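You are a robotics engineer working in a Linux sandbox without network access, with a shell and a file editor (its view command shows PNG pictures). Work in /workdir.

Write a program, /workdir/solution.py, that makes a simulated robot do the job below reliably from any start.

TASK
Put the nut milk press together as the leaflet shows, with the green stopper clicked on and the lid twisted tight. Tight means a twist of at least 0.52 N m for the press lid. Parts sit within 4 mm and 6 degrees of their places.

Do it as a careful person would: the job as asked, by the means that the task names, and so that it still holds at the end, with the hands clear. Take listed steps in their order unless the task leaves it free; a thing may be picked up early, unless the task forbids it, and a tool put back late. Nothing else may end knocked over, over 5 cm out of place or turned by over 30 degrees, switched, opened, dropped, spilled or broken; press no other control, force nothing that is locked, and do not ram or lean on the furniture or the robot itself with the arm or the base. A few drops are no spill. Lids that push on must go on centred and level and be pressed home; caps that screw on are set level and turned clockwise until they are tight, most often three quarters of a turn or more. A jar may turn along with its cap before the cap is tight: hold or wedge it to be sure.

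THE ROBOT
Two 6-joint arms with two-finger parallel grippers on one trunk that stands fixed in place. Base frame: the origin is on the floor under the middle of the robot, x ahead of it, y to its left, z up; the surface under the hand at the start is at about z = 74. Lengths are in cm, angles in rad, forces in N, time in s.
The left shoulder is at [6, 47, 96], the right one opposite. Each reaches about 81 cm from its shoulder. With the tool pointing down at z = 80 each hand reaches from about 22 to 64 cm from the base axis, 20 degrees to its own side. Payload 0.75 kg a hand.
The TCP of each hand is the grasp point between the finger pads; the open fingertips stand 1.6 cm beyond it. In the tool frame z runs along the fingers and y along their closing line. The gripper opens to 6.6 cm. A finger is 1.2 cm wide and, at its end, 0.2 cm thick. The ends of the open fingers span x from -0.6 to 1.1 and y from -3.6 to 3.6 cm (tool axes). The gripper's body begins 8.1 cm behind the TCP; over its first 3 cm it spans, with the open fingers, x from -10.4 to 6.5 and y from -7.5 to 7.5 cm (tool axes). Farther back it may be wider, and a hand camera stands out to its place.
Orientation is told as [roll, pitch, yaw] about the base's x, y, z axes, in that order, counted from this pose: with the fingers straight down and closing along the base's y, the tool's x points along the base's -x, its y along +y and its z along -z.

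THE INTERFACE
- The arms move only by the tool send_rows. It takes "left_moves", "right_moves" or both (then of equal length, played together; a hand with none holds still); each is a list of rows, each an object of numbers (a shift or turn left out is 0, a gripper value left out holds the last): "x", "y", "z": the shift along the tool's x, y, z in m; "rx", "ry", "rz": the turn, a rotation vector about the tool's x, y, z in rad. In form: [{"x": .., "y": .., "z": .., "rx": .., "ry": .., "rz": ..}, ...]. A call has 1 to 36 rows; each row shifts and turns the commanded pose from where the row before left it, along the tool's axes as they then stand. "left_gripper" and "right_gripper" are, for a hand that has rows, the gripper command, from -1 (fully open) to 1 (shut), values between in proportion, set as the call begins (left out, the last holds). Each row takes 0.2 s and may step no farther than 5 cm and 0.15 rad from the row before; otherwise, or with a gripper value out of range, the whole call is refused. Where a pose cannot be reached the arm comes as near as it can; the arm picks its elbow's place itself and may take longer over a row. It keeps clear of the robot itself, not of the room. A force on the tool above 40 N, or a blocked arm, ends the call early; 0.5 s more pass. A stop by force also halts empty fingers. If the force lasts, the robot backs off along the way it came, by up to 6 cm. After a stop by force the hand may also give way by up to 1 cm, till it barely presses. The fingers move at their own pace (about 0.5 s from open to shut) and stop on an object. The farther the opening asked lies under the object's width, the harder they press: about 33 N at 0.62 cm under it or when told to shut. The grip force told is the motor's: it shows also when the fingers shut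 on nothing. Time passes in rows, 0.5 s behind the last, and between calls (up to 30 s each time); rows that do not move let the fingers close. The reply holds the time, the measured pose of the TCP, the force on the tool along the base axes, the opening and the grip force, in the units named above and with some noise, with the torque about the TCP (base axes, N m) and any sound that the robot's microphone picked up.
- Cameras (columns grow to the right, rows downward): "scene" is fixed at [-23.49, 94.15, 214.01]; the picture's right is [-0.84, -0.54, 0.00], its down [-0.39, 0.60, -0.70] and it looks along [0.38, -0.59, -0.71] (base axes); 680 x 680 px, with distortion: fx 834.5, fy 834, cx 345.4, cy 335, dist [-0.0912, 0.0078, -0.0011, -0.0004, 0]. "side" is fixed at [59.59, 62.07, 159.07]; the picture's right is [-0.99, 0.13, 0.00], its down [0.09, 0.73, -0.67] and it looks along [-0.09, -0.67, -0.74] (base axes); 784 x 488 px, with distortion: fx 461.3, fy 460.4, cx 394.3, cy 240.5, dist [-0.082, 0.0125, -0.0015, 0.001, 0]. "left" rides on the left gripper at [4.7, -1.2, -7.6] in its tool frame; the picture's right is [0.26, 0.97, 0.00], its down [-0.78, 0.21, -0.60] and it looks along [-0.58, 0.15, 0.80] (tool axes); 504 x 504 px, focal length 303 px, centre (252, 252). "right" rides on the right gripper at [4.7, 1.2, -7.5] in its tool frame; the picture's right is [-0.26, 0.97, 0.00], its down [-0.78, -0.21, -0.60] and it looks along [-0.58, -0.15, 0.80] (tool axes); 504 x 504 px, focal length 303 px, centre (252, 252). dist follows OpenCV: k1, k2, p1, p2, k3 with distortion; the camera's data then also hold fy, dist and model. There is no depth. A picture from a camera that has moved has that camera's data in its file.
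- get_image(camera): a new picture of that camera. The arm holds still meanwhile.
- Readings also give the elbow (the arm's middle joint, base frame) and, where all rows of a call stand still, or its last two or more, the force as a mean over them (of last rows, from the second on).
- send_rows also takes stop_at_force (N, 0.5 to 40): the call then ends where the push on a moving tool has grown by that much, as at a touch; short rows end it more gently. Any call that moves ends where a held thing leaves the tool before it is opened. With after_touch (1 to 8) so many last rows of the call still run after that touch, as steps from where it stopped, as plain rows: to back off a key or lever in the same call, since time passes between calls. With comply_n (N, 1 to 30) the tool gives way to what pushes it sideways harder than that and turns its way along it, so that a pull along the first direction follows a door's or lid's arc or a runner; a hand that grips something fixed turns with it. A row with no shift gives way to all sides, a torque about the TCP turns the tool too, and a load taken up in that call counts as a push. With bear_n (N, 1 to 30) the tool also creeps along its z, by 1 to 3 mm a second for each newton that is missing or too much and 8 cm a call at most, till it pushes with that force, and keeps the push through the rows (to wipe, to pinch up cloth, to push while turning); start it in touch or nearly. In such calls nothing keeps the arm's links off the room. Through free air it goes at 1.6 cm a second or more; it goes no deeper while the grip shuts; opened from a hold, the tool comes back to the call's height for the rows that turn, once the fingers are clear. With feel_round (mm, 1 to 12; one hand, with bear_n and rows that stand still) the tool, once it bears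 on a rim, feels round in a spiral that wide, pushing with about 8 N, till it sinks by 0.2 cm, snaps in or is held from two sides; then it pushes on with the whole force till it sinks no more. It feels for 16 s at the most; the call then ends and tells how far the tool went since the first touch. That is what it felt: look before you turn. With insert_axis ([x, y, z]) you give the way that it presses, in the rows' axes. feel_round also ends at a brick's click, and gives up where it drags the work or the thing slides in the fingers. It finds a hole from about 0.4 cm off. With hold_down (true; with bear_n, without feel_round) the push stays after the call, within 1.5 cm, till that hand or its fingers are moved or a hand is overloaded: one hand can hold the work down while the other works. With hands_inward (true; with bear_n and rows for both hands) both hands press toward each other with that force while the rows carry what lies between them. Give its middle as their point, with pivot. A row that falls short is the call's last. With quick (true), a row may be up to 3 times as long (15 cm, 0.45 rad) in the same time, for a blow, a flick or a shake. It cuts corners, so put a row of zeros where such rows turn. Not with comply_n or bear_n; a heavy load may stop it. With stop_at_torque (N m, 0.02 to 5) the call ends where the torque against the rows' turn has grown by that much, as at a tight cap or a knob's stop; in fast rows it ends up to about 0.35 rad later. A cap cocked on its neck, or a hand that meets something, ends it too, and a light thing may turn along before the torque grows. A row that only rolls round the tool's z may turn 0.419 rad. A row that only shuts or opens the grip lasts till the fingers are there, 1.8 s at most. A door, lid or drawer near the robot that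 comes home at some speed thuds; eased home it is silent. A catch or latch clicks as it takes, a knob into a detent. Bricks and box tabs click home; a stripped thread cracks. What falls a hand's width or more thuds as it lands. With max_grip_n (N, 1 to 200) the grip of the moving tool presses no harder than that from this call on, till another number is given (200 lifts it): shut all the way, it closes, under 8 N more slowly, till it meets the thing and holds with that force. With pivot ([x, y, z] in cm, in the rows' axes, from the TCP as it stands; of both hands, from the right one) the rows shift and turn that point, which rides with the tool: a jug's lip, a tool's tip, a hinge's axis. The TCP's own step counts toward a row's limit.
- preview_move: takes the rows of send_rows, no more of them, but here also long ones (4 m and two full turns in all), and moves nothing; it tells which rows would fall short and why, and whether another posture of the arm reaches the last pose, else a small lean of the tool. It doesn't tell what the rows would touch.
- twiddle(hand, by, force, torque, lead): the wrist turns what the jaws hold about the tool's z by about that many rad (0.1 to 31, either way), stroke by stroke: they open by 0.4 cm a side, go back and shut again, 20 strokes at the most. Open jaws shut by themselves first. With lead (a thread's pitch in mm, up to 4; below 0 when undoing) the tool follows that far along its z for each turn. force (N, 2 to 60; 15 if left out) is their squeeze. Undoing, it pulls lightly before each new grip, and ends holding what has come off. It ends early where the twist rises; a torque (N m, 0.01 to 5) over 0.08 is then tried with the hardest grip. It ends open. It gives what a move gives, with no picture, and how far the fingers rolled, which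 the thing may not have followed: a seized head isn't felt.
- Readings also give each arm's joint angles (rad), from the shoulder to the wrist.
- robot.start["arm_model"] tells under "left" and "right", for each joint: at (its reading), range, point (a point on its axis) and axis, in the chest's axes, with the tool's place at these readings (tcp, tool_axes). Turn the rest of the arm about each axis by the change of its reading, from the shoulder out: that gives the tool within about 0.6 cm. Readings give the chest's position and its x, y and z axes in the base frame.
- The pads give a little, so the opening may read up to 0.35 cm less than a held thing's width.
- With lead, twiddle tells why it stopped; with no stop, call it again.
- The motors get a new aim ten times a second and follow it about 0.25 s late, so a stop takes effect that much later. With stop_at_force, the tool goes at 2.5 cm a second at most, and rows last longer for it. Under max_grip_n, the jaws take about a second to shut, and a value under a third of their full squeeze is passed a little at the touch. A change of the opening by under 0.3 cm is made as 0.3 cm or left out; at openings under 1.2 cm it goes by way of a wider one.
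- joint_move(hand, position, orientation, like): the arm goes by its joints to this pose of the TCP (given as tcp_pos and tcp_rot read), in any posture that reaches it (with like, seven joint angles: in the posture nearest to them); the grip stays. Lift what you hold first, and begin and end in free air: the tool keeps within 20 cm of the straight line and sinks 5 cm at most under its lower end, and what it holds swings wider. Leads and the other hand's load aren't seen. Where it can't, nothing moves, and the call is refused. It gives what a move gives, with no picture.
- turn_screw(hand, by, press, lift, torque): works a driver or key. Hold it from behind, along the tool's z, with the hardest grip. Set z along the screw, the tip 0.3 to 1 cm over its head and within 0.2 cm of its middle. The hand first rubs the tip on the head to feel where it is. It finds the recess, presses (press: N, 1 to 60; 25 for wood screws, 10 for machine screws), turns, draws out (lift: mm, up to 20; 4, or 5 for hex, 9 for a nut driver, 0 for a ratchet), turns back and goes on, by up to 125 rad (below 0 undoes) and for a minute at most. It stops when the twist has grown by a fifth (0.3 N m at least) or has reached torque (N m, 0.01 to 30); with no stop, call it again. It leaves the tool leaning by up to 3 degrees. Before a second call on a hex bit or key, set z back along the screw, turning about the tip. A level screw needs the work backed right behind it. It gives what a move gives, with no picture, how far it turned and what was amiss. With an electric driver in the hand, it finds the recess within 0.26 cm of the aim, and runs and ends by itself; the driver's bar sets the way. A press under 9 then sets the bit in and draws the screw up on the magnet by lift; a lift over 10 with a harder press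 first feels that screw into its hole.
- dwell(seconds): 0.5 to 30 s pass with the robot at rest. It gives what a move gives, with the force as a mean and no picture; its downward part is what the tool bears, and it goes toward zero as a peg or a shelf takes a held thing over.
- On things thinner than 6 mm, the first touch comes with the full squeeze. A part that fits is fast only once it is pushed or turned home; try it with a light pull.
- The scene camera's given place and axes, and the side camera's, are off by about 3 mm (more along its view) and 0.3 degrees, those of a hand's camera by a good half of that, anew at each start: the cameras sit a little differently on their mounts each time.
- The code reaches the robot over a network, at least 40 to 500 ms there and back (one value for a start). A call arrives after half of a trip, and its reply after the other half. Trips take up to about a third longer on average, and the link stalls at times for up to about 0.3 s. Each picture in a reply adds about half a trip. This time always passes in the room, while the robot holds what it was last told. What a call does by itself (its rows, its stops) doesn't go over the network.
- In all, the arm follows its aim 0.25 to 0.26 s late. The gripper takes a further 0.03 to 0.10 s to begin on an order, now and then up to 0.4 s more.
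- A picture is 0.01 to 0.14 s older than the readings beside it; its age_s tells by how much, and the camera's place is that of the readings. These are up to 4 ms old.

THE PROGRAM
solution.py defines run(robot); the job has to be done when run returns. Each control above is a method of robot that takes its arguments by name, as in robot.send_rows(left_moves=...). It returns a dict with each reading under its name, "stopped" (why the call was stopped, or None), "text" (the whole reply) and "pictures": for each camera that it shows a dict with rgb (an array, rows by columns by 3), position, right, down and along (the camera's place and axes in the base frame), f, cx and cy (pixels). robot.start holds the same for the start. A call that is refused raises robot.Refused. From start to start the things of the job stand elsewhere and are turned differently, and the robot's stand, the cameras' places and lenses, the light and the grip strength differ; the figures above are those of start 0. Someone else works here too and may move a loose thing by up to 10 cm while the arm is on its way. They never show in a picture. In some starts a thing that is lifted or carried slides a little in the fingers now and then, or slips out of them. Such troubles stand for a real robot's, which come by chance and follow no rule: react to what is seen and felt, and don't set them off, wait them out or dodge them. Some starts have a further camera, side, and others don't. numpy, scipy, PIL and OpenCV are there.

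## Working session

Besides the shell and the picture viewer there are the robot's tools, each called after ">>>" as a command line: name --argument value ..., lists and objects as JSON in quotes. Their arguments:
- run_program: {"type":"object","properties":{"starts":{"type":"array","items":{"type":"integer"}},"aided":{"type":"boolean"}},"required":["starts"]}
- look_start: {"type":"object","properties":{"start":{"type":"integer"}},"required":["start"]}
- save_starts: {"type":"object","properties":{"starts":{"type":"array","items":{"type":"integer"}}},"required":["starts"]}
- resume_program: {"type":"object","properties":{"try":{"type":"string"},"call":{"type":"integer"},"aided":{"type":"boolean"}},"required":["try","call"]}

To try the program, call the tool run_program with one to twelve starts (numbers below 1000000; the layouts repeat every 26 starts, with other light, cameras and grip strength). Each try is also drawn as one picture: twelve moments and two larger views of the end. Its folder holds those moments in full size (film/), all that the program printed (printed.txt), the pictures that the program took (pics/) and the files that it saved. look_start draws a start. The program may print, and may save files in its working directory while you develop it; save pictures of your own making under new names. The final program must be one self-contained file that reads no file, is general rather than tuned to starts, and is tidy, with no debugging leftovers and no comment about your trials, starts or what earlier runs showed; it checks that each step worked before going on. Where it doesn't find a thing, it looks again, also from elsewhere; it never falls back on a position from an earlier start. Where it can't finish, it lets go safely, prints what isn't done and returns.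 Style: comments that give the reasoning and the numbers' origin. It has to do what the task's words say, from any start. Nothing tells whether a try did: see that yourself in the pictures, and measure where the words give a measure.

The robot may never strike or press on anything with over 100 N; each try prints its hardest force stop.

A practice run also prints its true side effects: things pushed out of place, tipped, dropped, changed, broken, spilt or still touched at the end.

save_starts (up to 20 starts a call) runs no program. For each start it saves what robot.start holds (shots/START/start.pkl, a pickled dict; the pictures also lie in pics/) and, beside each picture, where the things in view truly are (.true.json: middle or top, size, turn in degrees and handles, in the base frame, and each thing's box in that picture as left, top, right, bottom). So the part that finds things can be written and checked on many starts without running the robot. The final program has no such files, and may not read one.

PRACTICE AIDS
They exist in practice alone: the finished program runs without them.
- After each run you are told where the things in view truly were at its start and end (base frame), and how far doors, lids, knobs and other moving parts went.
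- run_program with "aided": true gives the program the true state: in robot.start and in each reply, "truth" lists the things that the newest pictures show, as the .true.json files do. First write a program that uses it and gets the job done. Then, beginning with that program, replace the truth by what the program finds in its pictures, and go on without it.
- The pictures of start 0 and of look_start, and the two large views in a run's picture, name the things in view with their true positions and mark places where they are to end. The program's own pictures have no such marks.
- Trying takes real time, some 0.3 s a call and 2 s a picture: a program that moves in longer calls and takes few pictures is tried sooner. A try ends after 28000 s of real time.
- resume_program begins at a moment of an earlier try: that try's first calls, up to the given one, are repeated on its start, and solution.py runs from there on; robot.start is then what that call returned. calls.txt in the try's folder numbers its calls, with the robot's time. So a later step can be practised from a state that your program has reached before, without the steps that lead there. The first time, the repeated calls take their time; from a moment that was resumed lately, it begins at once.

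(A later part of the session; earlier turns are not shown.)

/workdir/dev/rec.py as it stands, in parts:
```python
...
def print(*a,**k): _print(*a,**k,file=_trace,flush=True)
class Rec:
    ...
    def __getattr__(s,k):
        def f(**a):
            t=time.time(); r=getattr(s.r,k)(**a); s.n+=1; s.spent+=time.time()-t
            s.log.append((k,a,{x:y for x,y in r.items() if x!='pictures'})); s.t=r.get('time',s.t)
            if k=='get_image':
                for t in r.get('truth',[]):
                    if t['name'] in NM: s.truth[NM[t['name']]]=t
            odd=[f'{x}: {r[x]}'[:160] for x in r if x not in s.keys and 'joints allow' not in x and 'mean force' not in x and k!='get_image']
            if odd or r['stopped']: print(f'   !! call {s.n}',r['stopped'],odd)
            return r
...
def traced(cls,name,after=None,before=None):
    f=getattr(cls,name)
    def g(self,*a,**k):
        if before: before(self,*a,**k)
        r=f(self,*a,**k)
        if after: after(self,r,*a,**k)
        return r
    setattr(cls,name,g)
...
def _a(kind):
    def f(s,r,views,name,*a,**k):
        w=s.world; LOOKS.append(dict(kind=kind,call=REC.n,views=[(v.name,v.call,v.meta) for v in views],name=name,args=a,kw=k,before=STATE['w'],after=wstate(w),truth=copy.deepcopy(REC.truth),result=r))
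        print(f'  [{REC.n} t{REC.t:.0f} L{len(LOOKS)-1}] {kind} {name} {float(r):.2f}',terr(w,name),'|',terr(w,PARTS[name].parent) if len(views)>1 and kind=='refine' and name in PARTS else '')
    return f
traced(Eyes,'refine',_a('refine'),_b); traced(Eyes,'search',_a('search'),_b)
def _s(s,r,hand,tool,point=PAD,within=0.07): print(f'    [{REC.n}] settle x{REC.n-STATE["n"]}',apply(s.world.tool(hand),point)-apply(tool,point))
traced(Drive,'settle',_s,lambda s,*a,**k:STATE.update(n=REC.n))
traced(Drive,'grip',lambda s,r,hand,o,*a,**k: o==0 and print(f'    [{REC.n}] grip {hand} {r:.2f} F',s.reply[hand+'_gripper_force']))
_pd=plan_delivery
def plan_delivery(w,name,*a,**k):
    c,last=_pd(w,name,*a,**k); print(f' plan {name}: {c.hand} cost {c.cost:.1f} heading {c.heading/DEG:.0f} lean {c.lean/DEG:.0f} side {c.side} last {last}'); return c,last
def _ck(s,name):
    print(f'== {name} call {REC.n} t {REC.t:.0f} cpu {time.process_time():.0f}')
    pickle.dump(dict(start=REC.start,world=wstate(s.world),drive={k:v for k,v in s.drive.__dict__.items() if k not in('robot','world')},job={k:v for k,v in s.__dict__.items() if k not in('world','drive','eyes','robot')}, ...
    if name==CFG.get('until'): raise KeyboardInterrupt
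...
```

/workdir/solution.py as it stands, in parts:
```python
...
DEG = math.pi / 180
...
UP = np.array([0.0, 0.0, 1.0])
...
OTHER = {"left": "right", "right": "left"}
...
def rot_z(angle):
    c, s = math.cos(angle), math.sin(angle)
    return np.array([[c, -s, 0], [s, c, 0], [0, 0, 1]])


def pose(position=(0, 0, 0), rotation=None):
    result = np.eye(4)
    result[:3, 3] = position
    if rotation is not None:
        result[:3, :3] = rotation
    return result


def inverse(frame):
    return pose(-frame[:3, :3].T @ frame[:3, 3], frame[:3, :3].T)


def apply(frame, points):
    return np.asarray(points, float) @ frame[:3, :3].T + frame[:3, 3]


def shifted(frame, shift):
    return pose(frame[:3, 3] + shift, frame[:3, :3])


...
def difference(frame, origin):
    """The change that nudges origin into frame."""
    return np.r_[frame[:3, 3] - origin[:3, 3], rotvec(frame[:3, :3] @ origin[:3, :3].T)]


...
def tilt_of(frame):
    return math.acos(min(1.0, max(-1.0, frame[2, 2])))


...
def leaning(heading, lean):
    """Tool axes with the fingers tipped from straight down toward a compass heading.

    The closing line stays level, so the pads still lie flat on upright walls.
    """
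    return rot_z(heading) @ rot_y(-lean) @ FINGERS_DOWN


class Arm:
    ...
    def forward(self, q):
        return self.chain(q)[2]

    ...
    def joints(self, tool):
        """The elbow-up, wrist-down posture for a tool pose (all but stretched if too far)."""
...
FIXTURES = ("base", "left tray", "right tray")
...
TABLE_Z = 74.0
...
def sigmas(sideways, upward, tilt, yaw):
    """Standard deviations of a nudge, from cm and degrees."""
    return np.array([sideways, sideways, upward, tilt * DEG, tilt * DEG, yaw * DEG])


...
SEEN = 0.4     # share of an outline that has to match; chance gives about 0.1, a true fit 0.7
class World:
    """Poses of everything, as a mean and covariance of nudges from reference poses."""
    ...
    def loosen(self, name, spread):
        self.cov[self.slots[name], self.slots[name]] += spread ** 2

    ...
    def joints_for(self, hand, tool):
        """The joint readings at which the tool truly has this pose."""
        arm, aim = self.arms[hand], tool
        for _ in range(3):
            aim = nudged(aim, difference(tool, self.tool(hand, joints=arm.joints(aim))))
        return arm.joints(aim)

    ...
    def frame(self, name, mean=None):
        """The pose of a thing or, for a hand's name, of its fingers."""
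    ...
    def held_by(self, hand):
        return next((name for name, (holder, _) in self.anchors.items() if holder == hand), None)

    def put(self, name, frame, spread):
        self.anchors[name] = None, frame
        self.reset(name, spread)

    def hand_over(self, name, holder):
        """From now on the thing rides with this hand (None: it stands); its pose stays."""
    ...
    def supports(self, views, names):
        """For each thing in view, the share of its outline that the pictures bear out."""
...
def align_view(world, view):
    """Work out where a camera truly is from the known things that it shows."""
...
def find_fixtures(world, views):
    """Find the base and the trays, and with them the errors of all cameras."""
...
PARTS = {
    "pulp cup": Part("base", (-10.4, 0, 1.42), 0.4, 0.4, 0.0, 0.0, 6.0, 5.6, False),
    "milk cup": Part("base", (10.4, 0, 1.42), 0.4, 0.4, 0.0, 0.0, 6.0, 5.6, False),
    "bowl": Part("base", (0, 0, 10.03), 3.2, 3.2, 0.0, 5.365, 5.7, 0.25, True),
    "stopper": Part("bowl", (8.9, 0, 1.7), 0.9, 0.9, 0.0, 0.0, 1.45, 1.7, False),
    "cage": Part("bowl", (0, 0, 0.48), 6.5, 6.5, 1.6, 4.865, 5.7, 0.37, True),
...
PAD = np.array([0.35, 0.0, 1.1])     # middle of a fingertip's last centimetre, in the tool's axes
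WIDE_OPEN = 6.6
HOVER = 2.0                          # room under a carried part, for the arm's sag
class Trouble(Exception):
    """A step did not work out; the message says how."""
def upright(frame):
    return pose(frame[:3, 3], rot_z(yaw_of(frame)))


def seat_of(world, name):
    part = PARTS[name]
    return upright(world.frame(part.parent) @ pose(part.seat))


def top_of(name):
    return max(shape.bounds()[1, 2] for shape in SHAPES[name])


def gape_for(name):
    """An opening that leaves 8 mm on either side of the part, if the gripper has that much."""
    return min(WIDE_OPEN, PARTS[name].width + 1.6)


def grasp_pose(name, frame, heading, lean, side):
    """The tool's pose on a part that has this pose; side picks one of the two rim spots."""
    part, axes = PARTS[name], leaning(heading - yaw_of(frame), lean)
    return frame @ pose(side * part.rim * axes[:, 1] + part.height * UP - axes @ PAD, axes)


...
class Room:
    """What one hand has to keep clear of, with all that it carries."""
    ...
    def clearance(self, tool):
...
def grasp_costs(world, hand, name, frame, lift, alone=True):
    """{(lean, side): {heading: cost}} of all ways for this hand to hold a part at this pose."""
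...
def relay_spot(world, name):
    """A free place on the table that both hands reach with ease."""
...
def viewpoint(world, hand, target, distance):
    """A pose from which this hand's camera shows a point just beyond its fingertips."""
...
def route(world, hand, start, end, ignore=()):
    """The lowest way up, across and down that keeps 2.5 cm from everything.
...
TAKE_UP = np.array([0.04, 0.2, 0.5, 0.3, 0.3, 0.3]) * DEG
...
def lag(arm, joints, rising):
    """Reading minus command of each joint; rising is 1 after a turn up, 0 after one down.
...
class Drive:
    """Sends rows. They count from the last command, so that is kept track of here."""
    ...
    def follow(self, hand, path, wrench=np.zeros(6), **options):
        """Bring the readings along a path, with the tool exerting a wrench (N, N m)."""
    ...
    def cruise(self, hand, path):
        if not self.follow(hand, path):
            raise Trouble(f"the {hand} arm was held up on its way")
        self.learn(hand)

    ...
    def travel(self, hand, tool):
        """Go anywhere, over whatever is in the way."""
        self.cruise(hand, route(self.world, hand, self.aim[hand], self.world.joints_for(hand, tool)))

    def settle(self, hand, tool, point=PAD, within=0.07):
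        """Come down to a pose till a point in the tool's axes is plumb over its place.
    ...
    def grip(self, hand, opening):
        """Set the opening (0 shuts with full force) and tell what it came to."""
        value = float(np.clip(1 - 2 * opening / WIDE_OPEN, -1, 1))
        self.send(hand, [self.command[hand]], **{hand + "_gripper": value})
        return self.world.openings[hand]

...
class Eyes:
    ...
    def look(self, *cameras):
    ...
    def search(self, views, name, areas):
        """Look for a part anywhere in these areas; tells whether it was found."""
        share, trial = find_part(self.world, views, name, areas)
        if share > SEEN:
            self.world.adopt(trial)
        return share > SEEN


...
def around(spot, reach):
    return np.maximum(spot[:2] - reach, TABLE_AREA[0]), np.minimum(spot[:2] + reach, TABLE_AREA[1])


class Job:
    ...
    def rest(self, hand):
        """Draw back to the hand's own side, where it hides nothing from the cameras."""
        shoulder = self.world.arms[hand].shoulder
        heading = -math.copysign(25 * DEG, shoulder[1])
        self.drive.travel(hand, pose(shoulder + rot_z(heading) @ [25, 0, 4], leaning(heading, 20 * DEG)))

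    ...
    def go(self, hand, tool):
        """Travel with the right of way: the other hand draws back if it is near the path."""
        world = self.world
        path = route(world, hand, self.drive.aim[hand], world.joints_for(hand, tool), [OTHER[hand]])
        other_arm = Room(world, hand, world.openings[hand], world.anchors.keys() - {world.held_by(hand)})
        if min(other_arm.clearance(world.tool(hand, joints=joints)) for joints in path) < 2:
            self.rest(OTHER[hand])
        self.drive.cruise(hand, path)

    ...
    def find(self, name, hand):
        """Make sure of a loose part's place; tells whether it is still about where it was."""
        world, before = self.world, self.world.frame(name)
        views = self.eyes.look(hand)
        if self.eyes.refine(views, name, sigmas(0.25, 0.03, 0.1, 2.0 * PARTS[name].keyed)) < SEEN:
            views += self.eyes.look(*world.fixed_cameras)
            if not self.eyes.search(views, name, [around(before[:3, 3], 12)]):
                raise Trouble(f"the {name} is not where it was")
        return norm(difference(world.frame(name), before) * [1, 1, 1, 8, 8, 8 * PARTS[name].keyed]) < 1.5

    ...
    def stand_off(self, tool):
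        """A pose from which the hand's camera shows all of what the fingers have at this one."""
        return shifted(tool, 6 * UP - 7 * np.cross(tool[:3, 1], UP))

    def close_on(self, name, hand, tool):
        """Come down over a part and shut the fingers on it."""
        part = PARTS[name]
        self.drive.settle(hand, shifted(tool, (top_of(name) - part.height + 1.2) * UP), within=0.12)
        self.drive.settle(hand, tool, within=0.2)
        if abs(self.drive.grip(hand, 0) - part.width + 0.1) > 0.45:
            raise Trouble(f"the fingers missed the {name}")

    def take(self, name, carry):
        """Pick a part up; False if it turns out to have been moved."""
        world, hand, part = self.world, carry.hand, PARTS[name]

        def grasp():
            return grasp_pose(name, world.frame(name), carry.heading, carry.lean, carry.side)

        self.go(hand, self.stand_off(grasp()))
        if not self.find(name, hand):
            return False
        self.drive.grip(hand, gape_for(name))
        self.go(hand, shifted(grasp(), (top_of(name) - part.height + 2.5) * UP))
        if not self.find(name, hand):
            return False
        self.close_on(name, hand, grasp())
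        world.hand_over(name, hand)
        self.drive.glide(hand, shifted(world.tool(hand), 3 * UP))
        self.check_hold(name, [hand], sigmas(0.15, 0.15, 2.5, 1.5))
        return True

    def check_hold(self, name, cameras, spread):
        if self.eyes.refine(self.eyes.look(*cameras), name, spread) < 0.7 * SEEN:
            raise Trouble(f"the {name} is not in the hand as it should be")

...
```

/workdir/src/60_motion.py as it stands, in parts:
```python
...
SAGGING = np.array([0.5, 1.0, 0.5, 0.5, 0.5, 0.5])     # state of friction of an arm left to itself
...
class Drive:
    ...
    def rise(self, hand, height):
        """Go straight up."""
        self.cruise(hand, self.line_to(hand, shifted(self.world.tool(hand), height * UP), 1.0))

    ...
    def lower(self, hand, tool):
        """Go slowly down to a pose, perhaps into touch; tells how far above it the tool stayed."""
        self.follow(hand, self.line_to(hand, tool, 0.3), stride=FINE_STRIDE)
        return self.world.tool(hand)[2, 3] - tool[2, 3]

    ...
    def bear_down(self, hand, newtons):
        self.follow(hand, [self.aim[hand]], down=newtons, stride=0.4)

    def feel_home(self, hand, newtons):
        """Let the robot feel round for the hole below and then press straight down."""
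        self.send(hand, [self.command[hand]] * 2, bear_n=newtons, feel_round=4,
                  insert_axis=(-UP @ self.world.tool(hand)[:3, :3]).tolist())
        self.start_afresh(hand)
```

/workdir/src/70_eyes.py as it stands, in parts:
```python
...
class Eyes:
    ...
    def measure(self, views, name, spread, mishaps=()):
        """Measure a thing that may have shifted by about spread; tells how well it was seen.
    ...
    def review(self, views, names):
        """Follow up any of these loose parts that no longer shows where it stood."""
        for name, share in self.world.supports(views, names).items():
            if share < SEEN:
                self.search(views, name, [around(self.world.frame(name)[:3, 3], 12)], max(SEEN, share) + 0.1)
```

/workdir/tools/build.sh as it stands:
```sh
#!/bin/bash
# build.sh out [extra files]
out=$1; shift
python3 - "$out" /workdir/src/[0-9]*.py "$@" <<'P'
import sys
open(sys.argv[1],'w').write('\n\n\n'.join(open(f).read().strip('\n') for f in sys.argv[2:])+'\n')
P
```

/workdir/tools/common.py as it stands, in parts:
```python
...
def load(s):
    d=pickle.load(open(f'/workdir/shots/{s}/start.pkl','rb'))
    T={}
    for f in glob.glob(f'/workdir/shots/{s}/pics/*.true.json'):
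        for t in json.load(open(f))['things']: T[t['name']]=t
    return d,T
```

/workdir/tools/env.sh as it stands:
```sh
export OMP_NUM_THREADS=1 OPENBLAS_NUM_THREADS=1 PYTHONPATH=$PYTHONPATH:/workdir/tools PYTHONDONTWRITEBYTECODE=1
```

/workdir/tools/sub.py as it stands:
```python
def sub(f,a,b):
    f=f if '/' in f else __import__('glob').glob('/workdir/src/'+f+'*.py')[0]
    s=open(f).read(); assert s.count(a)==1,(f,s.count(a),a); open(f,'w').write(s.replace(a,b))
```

```bash
cd /workdir; . tools/env.sh; python3 - <<'P'
from sub import sub
sub('60','''            turn = joints - self.aim[hand] + wind_up
            self.aim[hand], self.rising[hand] = joints, np.clip(self.rising[hand] + turn / TAKE_UP, 0, 1)
''','''            turn = joints + wind_up - self.aim[hand] - self.wind_up[hand]
            self.aim[hand], self.wind_up[hand] = joints, wind_up
            self.rising[hand] = np.clip(self.rising[hand] + turn / TAKE_UP, 0, 1)
''')
sub('60','''        self.sounds = []
''','''        self.wind_up = {hand: np.zeros(6) for hand in HANDS}
        self.sounds = []
''')
sub('60','''        self.aim[hand] = joints
        self.command[hand] = arm.forward(joints - lag(arm, joints, SAGGING))
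        self.rising[hand] = SAGGING
''','''        self.aim[hand], self.rising[hand], self.wind_up[hand] = joints, SAGGING, np.zeros(6)
        self.command[hand] = arm.forward(joints - lag(arm, joints, SAGGING))
''')
P
cat > src/75_hands.py <<'P'
# ---------------------------------------------------------------------------
# Handling: taking parts, carrying them and letting them go
# ---------------------------------------------------------------------------

SLID = [(-0.4, sigmas(0.5, 0.6, 9.0, 5.0))]     # how a part may have slid in the fingers


def stand_off(tool):
    """A pose from which the hand's camera shows all of what the fingers have at this one."""
    return shifted(tool, 6 * UP - 7 * np.cross(tool[:3, 1], UP))


def above(name, tool, gap):
    """The grasp raised till the fingertips clear the part's top by about gap."""
    return shifted(tool, (top_of(name) - PARTS[name].height + 0.7 + gap) * UP)


class Hands:
    def __init__(self, world, drive, eyes):
        self.world, self.drive, self.eyes = world, drive, eyes

    def rest(self, hand):
        """Draw back to the hand's own side, where it hides nothing from the cameras."""
        shoulder = self.world.arms[hand].shoulder
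        heading = -math.copysign(25 * DEG, shoulder[1])
        tool = pose(shoulder + rot_z(heading) @ [25, 0, 4], leaning(heading, 20 * DEG))
        if norm((tool - self.world.tool(hand))[:3, 3]) > 3:
            self.drive.travel(hand, tool)

    def rest_both(self):
        for hand in sorted(HANDS, key=lambda key: -abs(self.world.tool(key)[1, 3])):
            self.rest(hand)

    def watch(self, hand, target, distance):
        """Point an empty hand's camera at a spot."""
        tool = viewpoint(self.world, hand, target, distance)
        if norm(difference(tool, self.world.tool(hand)) * [1, 1, 1, 20, 20, 20]) > 2.5:
            self.drive.travel(hand, tool)
        if self.world.openings[hand] < WIDE_OPEN - 0.3:
            self.drive.grip(hand, WIDE_OPEN)

    def go(self, hand, tool):
        """Travel with the right of way: the other hand draws back if it is near the path."""
        world = self.world
        path = route(world, hand, self.drive.aim[hand], world.joints_for(hand, tool), [OTHER[hand]])
        other_arm = Room(world, hand, world.openings[hand], world.anchors.keys() - {world.held_by(hand)})
        if min(other_arm.clearance(world.tool(hand, joints=joints)) for joints in path) < 2:
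            self.rest(OTHER[hand])
        self.drive.cruise(hand, path)

    def holds(self, name, hand):
        width = PARTS[name].width
        return width - min(0.45, width / 2) < self.world.openings[hand] < width + 0.45

    def close_on(self, name, hand, tool):
        """Come down over a part and shut the fingers on it."""
        self.drive.settle(hand, above(name, tool, 0.5), within=0.15)
        self.drive.settle(hand, tool, within=0.25)
        self.drive.grip(hand, 0)
        if not self.holds(name, hand):
            raise Trouble(f"the fingers missed the {name}")

    def still_there(self, name, hand):
        """Make sure of a part's place; tells whether it is still about where it was."""
        world, before, keyed = self.world, self.world.frame(name), PARTS[name].keyed
        views = self.eyes.look(hand)
        if self.eyes.measure(views, name, sigmas(0.25, 0.03, 0.1, 2.0 * keyed)) < SEEN:
            views += self.eyes.look(*world.fixed_cameras)
            if not (self.eyes.search(views, name, [around(before[:3, 3], 12)])
                    or world.supports(views, [name]).get(name, 0) > GLIMPSED):
                raise Trouble(f"the {name} is not where it was")
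        return norm(difference(world.frame(name), before) * [1, 1, 1, 8, 8, 8 * keyed]) < 1.5

    def take(self, name, carry):
        """Pick a part up; False if it turns out to have been moved."""
        world, hand = self.world, carry.hand

        def grasp():
            return grasp_pose(name, world.frame(name), carry.heading, carry.lean, carry.side)

        self.go(hand, stand_off(grasp()))
        if not self.still_there(name, hand):
            return False
        self.drive.grip(hand, gape_for(name))
        self.go(hand, above(name, grasp(), 1.8))
        if not self.still_there(name, hand):
            return False
        self.close_on(name, hand, grasp())
        world.hand_over(name, hand)
        self.drive.rise(hand, 3.0)
        self.eyes.measure(self.eyes.look(hand), name, sigmas(0.15, 0.15, 2.5, 1.5), SLID)
        return True

    def check_hold(self, name, cameras, spread):
        """See how a part sits in the fingers by now."""
        hand = self.world.anchors[name][0]
        if not self.holds(name, hand) or self.eyes.measure(self.eyes.look(*cameras), name, spread, SLID) < GLIMPSED:
            raise Trouble(f"the {name} is not in the hand as it should be")

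    def tool_for(self, name, frame, height=0.0):
        """The tool's pose that puts the part in its fingers this high over a pose."""
        in_hand = inverse(self.world.frame(name)) @ self.world.tool(self.world.anchors[name][0])
        return shifted(frame, height * UP) @ in_hand

    def hover(self, name, frame, height, within):
        hand = self.world.anchors[name][0]
        foot = (inverse(self.world.tool(hand)) @ self.world.frame(name))[:3, 3]
        self.drive.settle(hand, self.tool_for(name, frame, height), foot, within)

    def release(self, name, hand):
        """Open just enough, as there is little room round a rim, and draw the fingers up."""
        self.world.hand_over(name, None)
        self.drive.grip(hand, max(1.3, min(WIDE_OPEN, PARTS[name].width + 1.0)))
        self.drive.rise(hand, top_of(name) - PARTS[name].height + 2.5)

    def let_go(self, name, hand):
        """Release a part and back off to where the camera shows it."""
        tool = self.world.tool(hand)
        self.release(name, hand)
        self.go(hand, stand_off(tool))
        self.drive.grip(hand, WIDE_OPEN)

    def set_down(self, name, hand, spot):
        self.go(hand, self.tool_for(name, spot, 3.0))
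        self.eyes.measure(self.eyes.look(hand), name, sigmas(0.2, 0.2, 2.0, 1.0), SLID)
        self.hover(name, spot, 0.8, 0.4)
        self.drive.lower(hand, self.tool_for(name, spot))
        self.let_go(name, hand)
        self.world.put(name, spot, sigmas(0.3, 0.03, 0.1, 2.0 * PARTS[name].keyed))
P
cat > src/80_job.py <<'P'
# ---------------------------------------------------------------------------
# The job
# ---------------------------------------------------------------------------

# Bold shapes first: a place that one of them takes is not offered to the faint ones.
SEARCH_ORDER = ("strainer", "cage", "pulp cup", "stopper", "pusher", "auger", "milk cup", "bowl", "lid")
ATTEMPTS = 5
TIGHT = 0.8     # N m: the 0.52 asked for, 0.1 of thread friction and 0.15 of error in the reading


class Job:
    def __init__(self, robot):
        self.robot, self.world = robot, World(robot.start)
        self.drive, self.eyes = Drive(robot, self.world), Eyes(robot, self.world)
        self.hands = Hands(self.world, self.drive, self.eyes)
        self.done = []

    # -- looking round ------------------------------------------------------

    def survey(self):
        world = self.world
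        self.hands.rest_both()
        fixed, own = self.eyes.look(*world.fixed_cameras), self.eyes.look(*HANDS)
        world.fit(own, [], reaches=(22.0, 12.0, 6.0, 3.0))     # the fingers show how the cameras sit
        for _ in range(2):
            find_fixtures(world, fixed + own)
        if world.anchors.keys() != set(FIXTURES):
            raise Trouble("the base and its trays are not in sight")
        for hand in HANDS:
            self.hands.watch(hand, world.frame(hand + " tray")[:3, 3], 36)
        own = self.eyes.look(*HANDS)
        for view in own:
            align_view(world, view)
        trays = [around(world.frame(name)[:3, 3], 15) for name in FIXTURES[1:]]
        for name in SEARCH_ORDER:
            self.eyes.search(fixed + own, name, trays)

    def locate(self, name):
        """Look for a part where it was last, and then over the whole table from several places."""
        world = self.world
        spots = [world.frame(other)[:3, 3] + [x, 0, 0] for x in (0, -17) for other in FIXTURES[::-1]]
        if name in world.anchors:
            last, seat = world.frame(name), seat_of(world, name)
            if norm((last - seat)[:2, 3]) < 3:
                for hand in HANDS:
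                    self.hands.watch(hand, seat[:3, 3] + top_of(name) * UP, 22)
                if self.inspect(name, pose(seat[:3, 3], upright(last)[:3, :3])):
                    return
            spots.insert(0, np.r_[last[:2, 3], TABLE_Z])
            del world.anchors[name]
        for spot in spots:
            hand = "left" if spot[1] > 0 else "right"
            self.hands.rest(OTHER[hand])
            self.hands.watch(hand, spot, 36)
            views = self.eyes.look(hand, *world.fixed_cameras)
            align_view(world, views[0])
            if self.eyes.search(views, name, [around(spot, 18)]):
                return
        raise Trouble(f"the {name} is nowhere to be seen")

    def inspect(self, name, seat):
        """Measure a part that should be in its seat but may be stuck above it; False if unseen."""
        world, part = self.world, PARTS[name]
        for other in self.done[2:]:     # the bowl has 2 mm of play, and all in it goes along
            world.loosen(other, sigmas(0.08, 0.02, 0.1, 0.5))
        world.put(name, seat, sigmas(0.05, 0.05, 0.3, 0.1))
        stuck = [(rise, sigmas(0.5, 0.6, 7.0, 4.0 * part.keyed)) for rise in np.arange(0.3, part.clear + 1, 1.5)]
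        views = self.eyes.look(*HANDS)
        return self.eyes.measure(views, name, sigmas(0.15, 0.2, 1.5, 2.0 * part.keyed), stuck) > GLIMPSED

    def is_seated(self, name):
        """Within the 4 mm and 6 degrees asked for, less what the cameras may be off by."""
        miss = difference(self.world.frame(name), seat_of(self.world, name))
        turn = norm(miss[3:]) if PARTS[name].keyed and name != "cage" else tilt_of(self.world.frame(name))
        return norm(miss[:2]) < 0.3 and abs(miss[2]) < 0.35 and turn < 4.5 * DEG

    # -- setting a part in --------------------------------------------------

    def fetch(self, name):
        """Get a part into a hand that can seat it; gives that carry."""
        for _ in range(ATTEMPTS):
            loose = [other for other in SEARCH_ORDER if other in self.world.anchors
                     and self.world.frame(other)[2, 3] < TABLE_Z + 1]
            self.eyes.review(self.eyes.look(*self.world.fixed_cameras), loose)
            # The left hand is needed on the bowl while the stopper goes on.
            carry, last = plan_delivery(self.world, name, ("right",) if name == "stopper" else HANDS)
            if self.hands.take(name, carry):
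                if last:
                    return carry
                self.hands.set_down(name, carry.hand, carry.goal)
        raise Trouble(f"the {name} is never where it was seen")

    def line_up(self, name, carry):
        """Bring a part over its seat, watched from two sides; gives the seat in the part's turn."""
        hands, part = self.hands, PARTS[name]

        def seat():
            found = seat_of(self.world, name)
            return found if part.keyed else pose(found[:3, 3], carry.goal[:3, :3])

        hands.go(carry.hand, hands.tool_for(name, seat(), part.clear + HOVER))
        hands.watch(OTHER[carry.hand], seat()[:3, 3] + (part.clear + 1) * UP, 22)
        hands.check_hold(name, HANDS, sigmas(0.2, 0.2, 2.0, 1.0))
        hands.hover(name, seat(), part.clear + 1.3, 0.4)
        hands.check_hold(name, HANDS, sigmas(0.05, 0.05, 0.5, 0.3))
        return seat()

    def insert(self, name, carry):
        """Lower a part into its seat and let it go; if it catches, lift it and aim anew."""
        hands, hand, part = self.hands, carry.hand, PARTS[name]
        for _ in range(ATTEMPTS):
            seat = self.line_up(name, carry)
            hands.hover(name, seat, part.mouth + 0.45, 0.08)
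            # Going down by stages keeps the force to a few newtons where the part catches.
            for height in (*np.arange(part.mouth - 0.6, part.drop + 0.3, -1.2), part.drop):
                short = self.drive.lower(hand, hands.tool_for(name, seat, height))
                if short > 0.25:
                    short = self.drive.lower(hand, hands.tool_for(name, seat, height - 0.3)) - 0.3
                if short > 0.35:
                    break
            # Once it is well into the fit, a part slides home better by itself.
            if height + short < max(part.mouth - 0.5, 0.3) or not hands.holds(name, hand):
                hands.let_go(name, hand)
                return seat
            self.drive.rise(hand, part.clear + HOVER - height)
        raise Trouble(f"the {name} does not go in")

    # -- the stopper --------------------------------------------------------

    def hold_bowl(self, hand):
        """Pin the bowl down opposite the milk spout, where a push on the stopper would lift it."""
        world, bowl = self.world, self.world.frame("bowl")
        options = []
        for (lean, side), costs in grasp_costs(world, hand, "bowl", bowl, 3.5, alone=False).items():
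            for heading, cost in costs.items():
                tool = grasp_pose("bowl", bowl, heading, lean, side)
                options.append((cost + apply(inverse(bowl) @ tool, PAD)[0], tool))
        if not options:
            raise Trouble("the bowl cannot be held")
        tool = min(options, key=lambda option: option[0])[1]
        self.drive.grip(hand, gape_for("bowl"))
        self.drive.travel(hand, above("bowl", tool, 1.8))
        self.hands.close_on("bowl", hand, tool)
        self.drive.bear_down(hand, 10)     # the stopper's lever is a third of this hand's

    def click_stopper(self, carry):
        """The stopper fits its peg to half a millimetre, so the last of the way is felt."""
        hands, drive, hand = self.hands, self.drive, carry.hand
        seat = self.line_up("stopper", carry)
        self.hold_bowl(OTHER[hand])
        self.world.loosen("bowl", sigmas(0.08, 0.03, 0.3, 1.0))
        drive.sounds.clear()
        for _ in range(ATTEMPTS):
            hands.check_hold("stopper", HANDS, sigmas(0.05, 0.05, 1.0, 0.3))
            seat[:3, 3] = seat_of(self.world, "stopper")[:3, 3]
            hands.hover("stopper", seat, PARTS["stopper"].mouth + 0.4, 0.08)
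            drive.lower(hand, hands.tool_for("stopper", seat, PARTS["stopper"].mouth))
            # A hard push shoots the stopper out of the fingers unless it is over the peg.
            for newtons in (3, 26, 30):
                drive.feel_home(hand, newtons)
                clicked = any("snap" in sound or "click" in sound for sound in drive.sounds)
                if clicked or self.world.frame("stopper")[2, 3] > seat[2, 3] + 0.35:
                    break
            if clicked:
                break
            drive.rise(hand, 2.0)
        else:
            raise Trouble("the stopper does not click on")
        hands.release("stopper", hand)
        drive.bear_down(OTHER[hand], 0)
        hands.release("bowl", OTHER[hand])
        for each in HANDS:
            hands.watch(each, seat[:3, 3], 18)
        return seat

    # -- the lid ------------------------------------------------------------

    def plan_strokes(self, lid):
        """Hand, lean and range of headings for turning the lid.

        The last wrist joint gives only 0.55 N m. Leaning by 45 degrees or more
        shares the twist with the other joints, and so brings TIGHT within reach.
        """
        options = [(np.mean(list(costs.values())) - 0.6 * len(costs), hand, lean, max(costs), min(costs))
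                   for hand in HANDS for (lean, _), costs in grasp_costs(self.world, hand, "lid", lid, 3.0).items()
                   if lean > 44 * DEG and len(costs) > 1 and np.ptp(list(costs)) < (len(costs) - 0.5) * 15 * DEG]
        if not options:
            raise Trouble("no hand can turn the lid")
        return min(options)[1:]

    def twist_lid(self):
        """Turn the lid clockwise stroke by stroke. The bowl's spouts wedge it in the base."""
        world, drive, lid = self.world, self.drive, upright(self.world.frame("lid"))
        hand, lean, first, last = self.plan_strokes(lid)

        def arc(start, end, step, height=0.0):
            return [world.joints_for(hand, shifted(grasp_pose("lid", lid, heading, lean, 1), height * UP))
                    for heading in np.linspace(start, end, 1 + round(abs(end - start) / step))]

        def wind_up():
            """Lead the lid by a degree at a time; tells whether it is tight or still runs free."""
            twist = 0.0
            for count in range(15):
                across = world.tool(hand)[:3, 1]
                heading = math.atan2(-across[0], across[1]) - 1.2 * DEG
                drive.follow(hand, arc(heading, heading, 1) * 2, down=10, twist=twist)
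                twist = max(0.0, drive.reply[hand + "_torque"][2])
                if twist > TIGHT or (count >= 2 and twist < 0.25):
                    break
            return twist > TIGHT, heading

        grasp = grasp_pose("lid", lid, first, lean, 1)
        self.hands.rest(OTHER[hand])
        self.hands.go(hand, above("lid", grasp, 1.8))
        for _ in range(3 + int(4 * math.pi / (first - last))):
            self.hands.close_on("lid", hand, grasp)
            tight, heading = wind_up()
            if not tight:
                drive.follow(hand, arc(heading, last, 1.5 * DEG), down=6, stop_at_torque=0.35)
            drive.follow(hand, [world.joints[hand]] * 2)
            if tight:
                return self.hands.let_go("lid", hand)
            self.hands.release("lid", hand)
            self.hands.go(hand, above("lid", grasp, 1.8))
        raise Trouble("the lid does not get tight")

    # -- all in order -------------------------------------------------------

    def free_hands(self):
        """After a mishap: stand on the table what is still held, and let go of all else."""
        world, hands = self.world, self.hands
        for hand in sorted(HANDS, key=lambda key: world.held_by(key) is not None):
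            name = world.held_by(hand)
            if name and hands.holds(name, hand):
                spot = relay_spot(world, name)
                hands.set_down(name, hand, pose(spot[:3, 3], upright(world.frame(name))[:3, :3]))
                continue
            if name:
                world.hand_over(name, None)
            self.drive.bear_down(hand, 0)
            self.drive.grip(hand, min(WIDE_OPEN, world.openings[hand] + 1.2))
            self.drive.rise(hand, 4.0)
            self.drive.grip(hand, WIDE_OPEN)

    def attempt(self, name):
        if not self.is_seated(name) or name == "stopper":
            carry = self.fetch(name)
            seat = self.click_stopper(carry) if name == "stopper" else self.insert(name, carry)
            if not (self.inspect(name, seat) and self.is_seated(name)):
                raise Trouble(f"the {name} does not sit in its place")
        if name == "lid":
            self.twist_lid()
            seat = seat_of(self.world, name)
            for hand in HANDS:
                self.hands.watch(hand, seat[:3, 3] + 3 * UP, 22)
            if not (self.inspect(name, seat) and self.is_seated(name)):
                raise Trouble("the lid went on askew")

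    def fit(self, name):
        for count in range(ATTEMPTS):
            try:
                if count:
                    self.free_hands()
                if count or name not in self.world.anchors:
                    self.locate(name)
                return self.attempt(name)
            except (Trouble, self.robot.Refused) as trouble:
                print(f"Fitting the {name}: {trouble}.")
        raise Trouble(f"the {name} could not be fitted")

    def run(self):
        if not self.world.anchors:
            self.survey()
        for name in PARTS:
            if name not in self.done:
                self.fit(name)
                self.done.append(name)
        self.hands.rest_both()


def run(robot):
    Job(robot).run()
P
python3 - <<'P'
from sub import sub
f='/workdir/dev/rec.py'
sub(f,"traced(Eyes,'refine',_a('refine'),_b)","traced(Eyes,'measure',_a('refine'),_b)")
sub(f,"def _s(s,r,hand,tool,point=PAD,within=0.07)","def _s(s,r,hand,tool,point=PAD,within=0.1)")
sub(f,"grip {hand} {r:.2f} F","grip {hand} {s.world.openings[hand]:.2f} F")
sub(f,"not in('world','drive','eyes','robot')","not in('world','drive','eyes','robot','hands')")
sub(f,"_pd=plan_delivery","""traced(Drive,'lower',lambda s,r,hand,tool: print(f'    [{REC.n}] lower',(s.world.tool(hand)-tool)[:3,3],s.reply[hand+'_force'],'h %.2f'%(s.world.frame(s.world.held_by(hand))[2,3]-seat_of(s.world,s.world.held_by(hand))[2,3]) if PARTS[s.world.held_by(hand)].parent in s.world.anchors else ''))
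traced(Drive,'feel_home',lambda s,r,hand,n: print(f'    [{REC.n}] feel {n}',(s.world.frame('stopper')-seat_of(s.world,'stopper'))[:3,3]))
traced(Drive,'follow',lambda s,r,hand,path,down=0,twist=None,**k: (twist is not None or 'stop_at_torque' in k) and print(f'    [{REC.n}] twist x{len(path)}',s.reply[hand+'_torque'],s.reply[hand+'_force'],'yaw %.1f'%(s.reply[hand+'_tcp_rot'][2]/DEG)))
traced(Job,'inspect',lambda s,r,name,seat: print('  SEAT',name,r,(s.world.frame(name)-seat_of(s.world,name))[:3,3],'true',REC.truth.get(name,{}).get('centre')))
traced(Job,'plan_strokes',lambda s,r,lid: print('  strokes',r[0],np.array(r[1:])/DEG))
_pd=plan_delivery""")
sub(f,"print(f'   !! call {s.n}',r['stopped'],odd)","print(f'   !! call {s.n}',odd or r['stopped'])")
P
echo '{}' > dev/cfg.json; tools/build.sh solution.py dev/rec.py; cat > /tmp/t.py <<'P'
from looks import *
ck=pickle.load(open('/workdir/runs/009_start4/ck_pusher.pkl','rb'))
class R: start=ck['start']
j=Job(R); j.world.__dict__.update(ck['world']); w=j.world
for by in (-7,-2,3,8,13):
    d=by-w.frame('base')[1,3]
    for n,(h,a) in w.anchors.items(): w.anchors[n]=h,shifted(a,[0,d,0])
    r=j.plan_strokes(upright(w.frame('lid'))); print(by,r[0],np.array(r[1:])/DEG)
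    for h in HANDS:
        for (l,_),c in grasp_costs(w,h,'lid',upright(w.frame('lid')),3.).items():
            if l>.68: print('   ',h,round(l/DEG),{round(k/DEG):round(float(v),1) for k,v in c.items()})
P
python3 /tmp/t.py
```

```text
-7 right [ 45.  90. -15.]
    left 55 {-60: 4.8, -45: 4.5, -30: 5.2}
    left 60 {-60: 5.6, -45: 5.9, -30: 5.7}
    right 40 {0: 2.0, 15: 1.7, 30: 1.6, 45: 1.5, 60: 1.6, 75: 1.7}
    right 45 {-15: 4.0, 0: 2.4, 15: 2.2, 30: 2.1, 45: 2.1, 60: 2.1, 75: 2.2, 90: 3.2}
    right 50 {-15: 4.1, 0: 3.2, 15: 3.0, 30: 3.1, 45: 3.2, 60: 2.9, 75: 3.0, 90: 3.5}
    right 55 {-15: 4.7, 0: 4.2, 15: 4.0, 30: 4.7, 45: 4.8, 60: 3.9, 75: 4.0, 90: 4.3}
    right 60 {-15: 5.8, 0: 5.5, 15: 5.3, 60: 5.3, 75: 5.3, 90: 5.5}
-2 right [45. 75. 15.]
    left 45 {-60: 2.8, -45: 2.4, -30: 2.8}
    left 50 {-75: 4.0, -60: 3.0, -45: 2.9, -30: 3.0, -15: 3.9}
    left 55 {-75: 4.3, -60: 4.0, -45: 4.4, -30: 4.0, -15: 4.3}
    left 60 {-75: 5.4, -60: 5.6, -30: 5.6, -15: 5.4}
    right 40 {15: 2.6, 30: 1.8, 45: 1.6, 60: 1.9}
    right 45 {15: 2.4, 30: 2.1, 45: 2.1, 60: 2.1, 75: 2.8}
    right 50 {0: 4.1, 15: 3.0, 30: 2.9, 45: 3.0, 60: 2.9, 75: 3.1}
    right 55 {0: 4.6, 15: 4.0, 30: 4.2, 45: 4.6, 60: 4.0, 75: 4.0, 90: 5.4}
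    right 60 {0: 5.6, 15: 5.3, 30: 5.9, 60: 5.5, 75: 5.3, 90: 6.1}
3 left [ 45.   0. -75.]
    left 40 {-75: 2.6, -60: 1.6, -45: 1.5, -30: 1.6, -15: 2.0}
    left 45 {-75: 2.4, -60: 2.1, -45: 2.1, -30: 2.1, -15: 2.3, 0: 3.4}
    left 50 {-90: 4.5, -75: 3.0, -60: 2.9, -45: 3.1, -30: 3.0, -15: 3.0, 0: 3.5}
    left 55 {-90: 4.9, -75: 4.0, -60: 4.0, -45: 4.7, -30: 4.4, -15: 4.0, 0: 4.3}
    left 60 {-90: 5.8, -75: 5.3, -60: 5.5, -30: 6.1, -15: 5.3, 0: 5.5}
    right 45 {30: 3.5, 45: 3.0, 60: 3.4}
    right 50 {30: 3.3, 45: 3.0, 60: 3.2}
    right 55 {15: 4.8, 30: 4.0, 45: 4.2, 60: 3.9, 75: 4.7}
    right 60 {15: 5.6, 30: 5.5, 45: 6.2, 60: 5.5, 75: 5.5}
8 left [ 45.  15. -90.]
    left 40 {-90: 2.9, -75: 1.7, -60: 1.6, -45: 1.5, -30: 1.6, -15: 1.7, 0: 1.9, 15: 3.3}
    left 45 {-90: 2.8, -75: 2.2, -60: 2.1, -45: 2.1, -30: 2.1, -15: 2.2, 0: 2.4, 15: 3.2}
    left 50 {-90: 3.3, -75: 3.0, -60: 2.9, -45: 3.3, -30: 3.3, -15: 3.0, 0: 3.2, 15: 3.6}
    left 55 {-90: 4.2, -75: 4.0, -60: 3.9, -45: 4.9, -30: 4.8, -15: 4.0, 0: 4.2, 15: 4.5}
    left 60 {-90: 5.5, -75: 5.3, -60: 5.3, -15: 5.4, 0: 5.5, 15: 5.8}
    right 55 {45: 5.2}
    right 60 {30: 6.4, 45: 6.0, 60: 6.0}
13 left [ 45.  30. -90.]
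    left 40 {-90: 2.1, -75: 1.8, -60: 1.7, -45: 1.6, -30: 1.5, -15: 1.6, 0: 1.7, 15: 1.8, 30: 3.0}
    left 45 {-90: 2.7, -75: 2.4, -60: 2.2, -45: 2.2, -30: 2.3, -15: 2.1, 0: 2.2, 15: 2.4, 30: 3.1}
    left 50 {-90: 3.4, -75: 3.2, -60: 3.0, -45: 3.4, -30: 3.6, -15: 3.0, 0: 3.0, 15: 3.2, 30: 3.7}
    left 55 {-90: 4.4, -75: 4.2, -60: 4.0, -45: 4.8, -15: 4.1, 0: 4.0, 15: 4.2, 30: 4.5}
    left 60 {-90: 5.8, -75: 5.5, -60: 5.3, -45: 6.3, -15: 5.6, 0: 5.3, 15: 5.5, 30: 5.8}
```

```bash
cd /workdir; . tools/env.sh; python3 - <<'P'
from sub import sub
sub('80','''        options = [(np.mean(list(costs.values())) - 0.6 * len(costs), hand, lean, max(costs), min(costs))
                   for hand in HANDS for (lean, _), costs in grasp_costs(self.world, hand, "lid", lid, 3.0).items()
                   if lean > 44 * DEG and len(costs) > 1 and np.ptp(list(costs)) < (len(costs) - 0.5) * 15 * DEG]
''','''        options = []
        for hand in HANDS:
            for (lean, _), costs in grasp_costs(self.world, hand, "lid", lid, 3.0).items():
                easy = [heading for heading, cost in costs.items() if cost < min(costs.values()) + 0.5]
                if lean > 44 * DEG and len(easy) > 1 and np.diff(easy).max() < 16 * DEG:
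                    options.append((min(costs.values()) - 0.5 * len(easy), hand, lean, max(easy), min(easy)))
''')
P
tools/build.sh solution.py dev/rec.py
```

```text
(no output)
```

>>> run_program --starts '[0,1,2,3]' --aided true

```text
start 0: the program ran to its end; ended at 776 s after 369 calls; force stops 2, the hardest at 40 N; side effects: none; picture: runs/015_start0/film.png
truly, at the start (base frame, cm): milk cup middle [43.5, -48.6, 78.2], turned -95.0 degrees; pulp cup middle [43.7, 31.5, 78.2], turned -89.0 degrees; press bowl middle [62.9, 23.3, 77.9], turned -89.0 degrees; wiper cage middle [46.9, 21.1, 77.4], turned -89.0 degrees; cone strainer middle [63.6, -35.7, 77.6], turned -95.0 degrees; auger middle [63.5, -49.3, 78.1], turned -95.0 degrees; pusher middle [53.6, -48.4, 77.7], turned -95.0 degrees; spout stopper middle [54.5, 13.7, 75.5], turned -89.0 degrees; press lid middle [50.1, -35.6, 77.8], turned -95.0 degrees; milk press motor base middle [55.5, -7.0, 80.6], turned -90.0 degrees; milk press parts tray middle [54.4, 23.2, 74.5], turned -89.0 degrees
truly, at the end (base frame, cm): milk cup middle [55.6, -17.3, 79.2], turned -36.0 degrees; pulp cup middle [55.5, 3.4, 79.2], turned -150.0 degrees; press bowl middle [39.4, 6.7, 78.3], turned -99.0 degrees; wiper cage middle [46.9, 21.1, 77.4], turned -89.0 degrees; cone strainer middle [63.6, -35.7, 77.6], turned -95.0 degrees; auger middle [63.5, -49.3, 78.1], turned -95.0 degrees; pusher middle [53.6, -48.4, 77.7], turned -95.0 degrees; spout stopper middle [38.0, -2.0, 77.0], turned -133.0 degrees; press lid middle [50.1, -35.6, 77.8], turned -95.0 degrees; milk press parts tray middle [54.4, 23.2, 74.5], turned -89.0 degrees; milk press fittings tray middle [54.7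, -41.0, 74.5], turned -95.0 degrees; brown gift box lid flap middle [31.5, -68.9, 74.1], turned to 0.0 degrees (shut 90.0, open 0.0)
truly, parts that move: brown gift box lid flap turns from 90 (shut) to 0 (open) degrees: 0 at the start, 0 to 0 on the way, 0 at the end; brown gift box lid turns from 90 (shut) to 0 (open) degrees: 0 at the start, 0 to 0 on the way, 0 at the end; brown gift box right lid wing turns from 90 (shut) to 0 (open) degrees: 0 at the start, 0 to 0 on the way, 0 at the end; brown gift box left lid wing turns from 90 (shut) to 0 (open) degrees: 0 at the start, 0 to 0 on the way, 0 at the end
<run_path>.Trouble: the stopper could not be fitted

start 1: the program ran to its end; ended at 1525 s after 533 calls; force stops 0; side effects: none; picture: runs/015_start1/film.png
truly, at the start (base frame, cm): milk cup middle [43.0, -28.3, 78.2], turned -93.0 degrees; pulp cup middle [44.9, 52.0, 78.2], turned -90.0 degrees; press bowl middle [63.9, 43.6, 77.9], turned -90.0 degrees; wiper cage middle [47.9, 41.5, 77.4], turned -90.0 degrees; cone strainer middle [62.8, -14.9, 77.6], turned -93.0 degrees; auger middle [63.1, -28.4, 78.1], turned -93.0 degrees; pusher middle [53.1, -27.9, 77.7], turned -93.0 degrees; spout stopper middle [55.4, 34.1, 75.5], turned -90.0 degrees; press lid middle [49.3, -15.2, 77.8], turned -93.0 degrees; milk press motor base middle [55.5, 13.0, 80.6], turned -90.0 degrees; milk press fittings tray middle [54.0, -20.4, 74.5], turned -93.0 degrees
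truly, at the end (base frame, cm): milk cup middle [54.9, 2.5, 79.2], turned -108.0 degrees; pulp cup middle [55.4, 23.2, 79.2], turned -151.0 degrees; press bowl middle [38.3, 12.8, 77.5], turned -97.0 degrees; wiper cage middle [47.9, 41.5, 77.4], turned -90.0 degrees; cone strainer middle [62.8, -14.9, 77.6], turned -93.0 degrees; auger middle [63.1, -28.4, 78.1], turned -93.0 degrees; pusher middle [53.1, -27.9, 77.7], turned -93.0 degrees; spout stopper middle [37.2, 3.9, 76.9], turned 117.0 degrees; press lid middle [49.3, -15.2, 77.8], turned -93.0 degrees; milk press fittings tray middle [54.0, -20.4, 74.5], turned -93.0 degrees; milk press motor base middle [55.1, 12.8, 80.6], turned -91.0 degrees; milk press parts tray middle [55.4, 43.6, 74.5], turned -90.0 degrees; brown gift box lid flap middle [31.5, -48.9, 74.1], turned to 0.0 degrees (shut 90.0, open 0.0)
truly, parts that move: brown gift box lid flap turns from 90 (shut) to 0 (open) degrees: 0 at the start, 0 to 0 on the way, 0 at the end; brown gift box lid turns from 90 (shut) to 0 (open) degrees: 0 at the start, 0 to 0 on the way, 0 at the end; brown gift box left lid wing turns from 90 (shut) to 0 (open) degrees: 0 at the start, 0 to 0 on the way, 0 at the end; brown gift box right lid wing turns from 90 (shut) to 0 (open) degrees: 0 at the start, 0 to 0 on the way, 0 at the end; brown gift box back wall turns from 90 (shut) to 0 (open) degrees: -0 at the start, -0 to -0 on the way, -0 at the end
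<run_path>.Trouble: the stopper could not be fitted

start 2: the program ran to its end; ended at 502 s after 287 calls; force stops 0; side effects: none; picture: runs/015_start2/film.png
truly, at the start (base frame, cm): milk cup middle [44.0, -41.4, 78.2], turned -89.0 degrees; pulp cup middle [44.8, 37.9, 78.2], turned -93.0 degrees; press bowl middle [63.3, 28.3, 77.9], turned -93.0 degrees; wiper cage middle [47.2, 27.3, 77.4], turned -93.0 degrees; cone strainer middle [62.8, -26.6, 77.6], turned -89.0 degrees; auger middle [64.0, -40.0, 78.1], turned -89.0 degrees; pusher middle [54.0, -40.2, 77.7], turned -89.0 degrees; spout stopper middle [54.2, 19.3, 75.5], turned -93.0 degrees; press lid middle [49.3, -27.8, 77.8], turned -89.0 degrees; milk press motor base middle [55.5, -2.0, 80.6], turned -90.0 degrees; milk press fittings tray middle [54.4, -32.7, 74.5], turned -89.0 degrees; milk press parts tray middle [54.8, 28.8, 74.5], turned -93.0 degrees
truly, at the end (base frame, cm): milk cup middle [50.0, -10.7, 79.2], turned -59.0 degrees; pulp cup middle [61.1, 6.9, 79.2], turned -125.0 degrees; press bowl middle [55.7, -1.9, 88.3], turned -125.0 degrees; wiper cage middle [47.2, 27.3, 77.4], turned -93.0 degrees; cone strainer middle [62.8, -26.6, 77.6], turned -89.0 degrees; auger middle [64.0, -40.0, 78.1], turned -89.0 degrees; pusher middle [54.0, -40.2, 77.7], turned -89.0 degrees; spout stopper middle [54.2, 19.3, 75.5], turned -93.0 degrees; press lid middle [49.3, -27.8, 77.8], turned -89.0 degrees; milk press motor base middle [55.5, -2.0, 80.6], turned -90.0 degrees; milk press parts tray middle [54.8, 28.8, 74.5], turned -93.0 degrees; milk press fittings tray middle [54.4, -32.7, 74.5], turned -89.0 degrees; milk press leaflet middle [82.5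, -1.4, 87.3], turned -91.0 degrees
truly, parts that move: brown gift box lid flap turns from 90 (shut) to 0 (open) degrees: 0 at the start, 0 to 0 on the way, 0 at the end; brown gift box lid turns from 90 (shut) to 0 (open) degrees: 0 at the start, 0 to 0 on the way, 0 at the end; brown gift box right lid wing turns from 90 (shut) to 0 (open) degrees: 0 at the start, 0 to 0 on the way, 0 at the end; brown gift box left lid wing turns from 90 (shut) to 0 (open) degrees: 0 at the start, 0 to 0 on the way, 0 at the end
<run_path>.Trouble: the bowl could not be fitted

start 3: the program ran to its end; ended at 758 s after 341 calls; force stops 1, the hardest at 44 N; side effects: none; picture: runs/015_start3/film.png
truly, at the start (base frame, cm): milk cup middle [44.1, -33.1, 78.2], turned -85.0 degrees; pulp cup middle [42.7, 46.3, 78.2], turned -85.0 degrees; press bowl middle [62.4, 39.6, 77.9], turned -85.0 degrees; wiper cage middle [46.6, 36.1, 77.4], turned -85.0 degrees; cone strainer middle [61.8, -17.0, 77.6], turned -85.0 degrees; auger middle [63.9, -30.4, 78.1], turned -85.0 degrees; pusher middle [54.0, -31.2, 77.7], turned -85.0 degrees; spout stopper middle [54.8, 29.3, 75.5], turned -85.0 degrees; press lid middle [48.4, -19.2, 77.8], turned -85.0 degrees; milk press motor base middle [55.5, 8.0, 80.6], turned -90.0 degrees; milk press fittings tray middle [53.8, -23.7, 74.5], turned -85.0 degrees
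truly, at the end (base frame, cm): milk cup middle [55.5, -2.3, 79.2], turned -25.0 degrees; pulp cup middle [55.5, 18.4, 79.2], turned -144.0 degrees; press bowl middle [38.6, 11.5, 77.5], turned -98.0 degrees; wiper cage middle [46.6, 36.1, 77.4], turned -85.0 degrees; cone strainer middle [61.8, -17.0, 77.6], turned -85.0 degrees; auger middle [63.9, -30.4, 78.1], turned -85.0 degrees; pusher middle [54.0, -31.2, 77.7], turned -85.0 degrees; spout stopper middle [37.4, 2.7, 76.9], turned -167.0 degrees; press lid middle [48.4, -19.2, 77.8], turned -85.0 degrees; milk press parts tray middle [53.9, 38.8, 74.5], turned -85.0 degrees; brown gift box lid flap middle [31.5, -53.9, 74.1], turned to 0.0 degrees (shut 90.0, open 0.0); brown gift box lid middle [31.5, -63.5, 74.1], turned to 0.0 degrees (shut 90.0, open 0.0); brown gift box left lid wing middle [21.5, -63.2, 74.1], turned to 0.0 degrees (shut 90.0, open 0.0); milk press fittings tray middle [53.8, -23.7, 74.5], turned -85.0 degrees; brown gift box right lid wing middle [41.6, -63.2, 74.1], turned to 0.0 degrees (shut 90.0, open 0.0); milk press motor base middle [55.4, 8.0, 80.6], turned -90.0 degrees
truly, parts that move: brown gift box lid flap turns from 90 (shut) to 0 (open) degrees: 0 at the start, 0 to 0 on the way, 0 at the end; brown gift box lid turns from 90 (shut) to 0 (open) degrees: 0 at the start, 0 to 0 on the way, 0 at the end; brown gift box left lid wing turns from 90 (shut) to 0 (open) degrees: 0 at the start, 0 to 0 on the way, 0 at the end; brown gift box right lid wing turns from 90 (shut) to 0 (open) degrees: 0 at the start, 0 to 0 on the way, 0 at the end; brown gift box back wall turns from 90 (shut) to 0 (open) degrees: -0 at the start, -0 to -0 on the way, -0 at the end
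<run_path>.Trouble: the stopper could not be fitted
```

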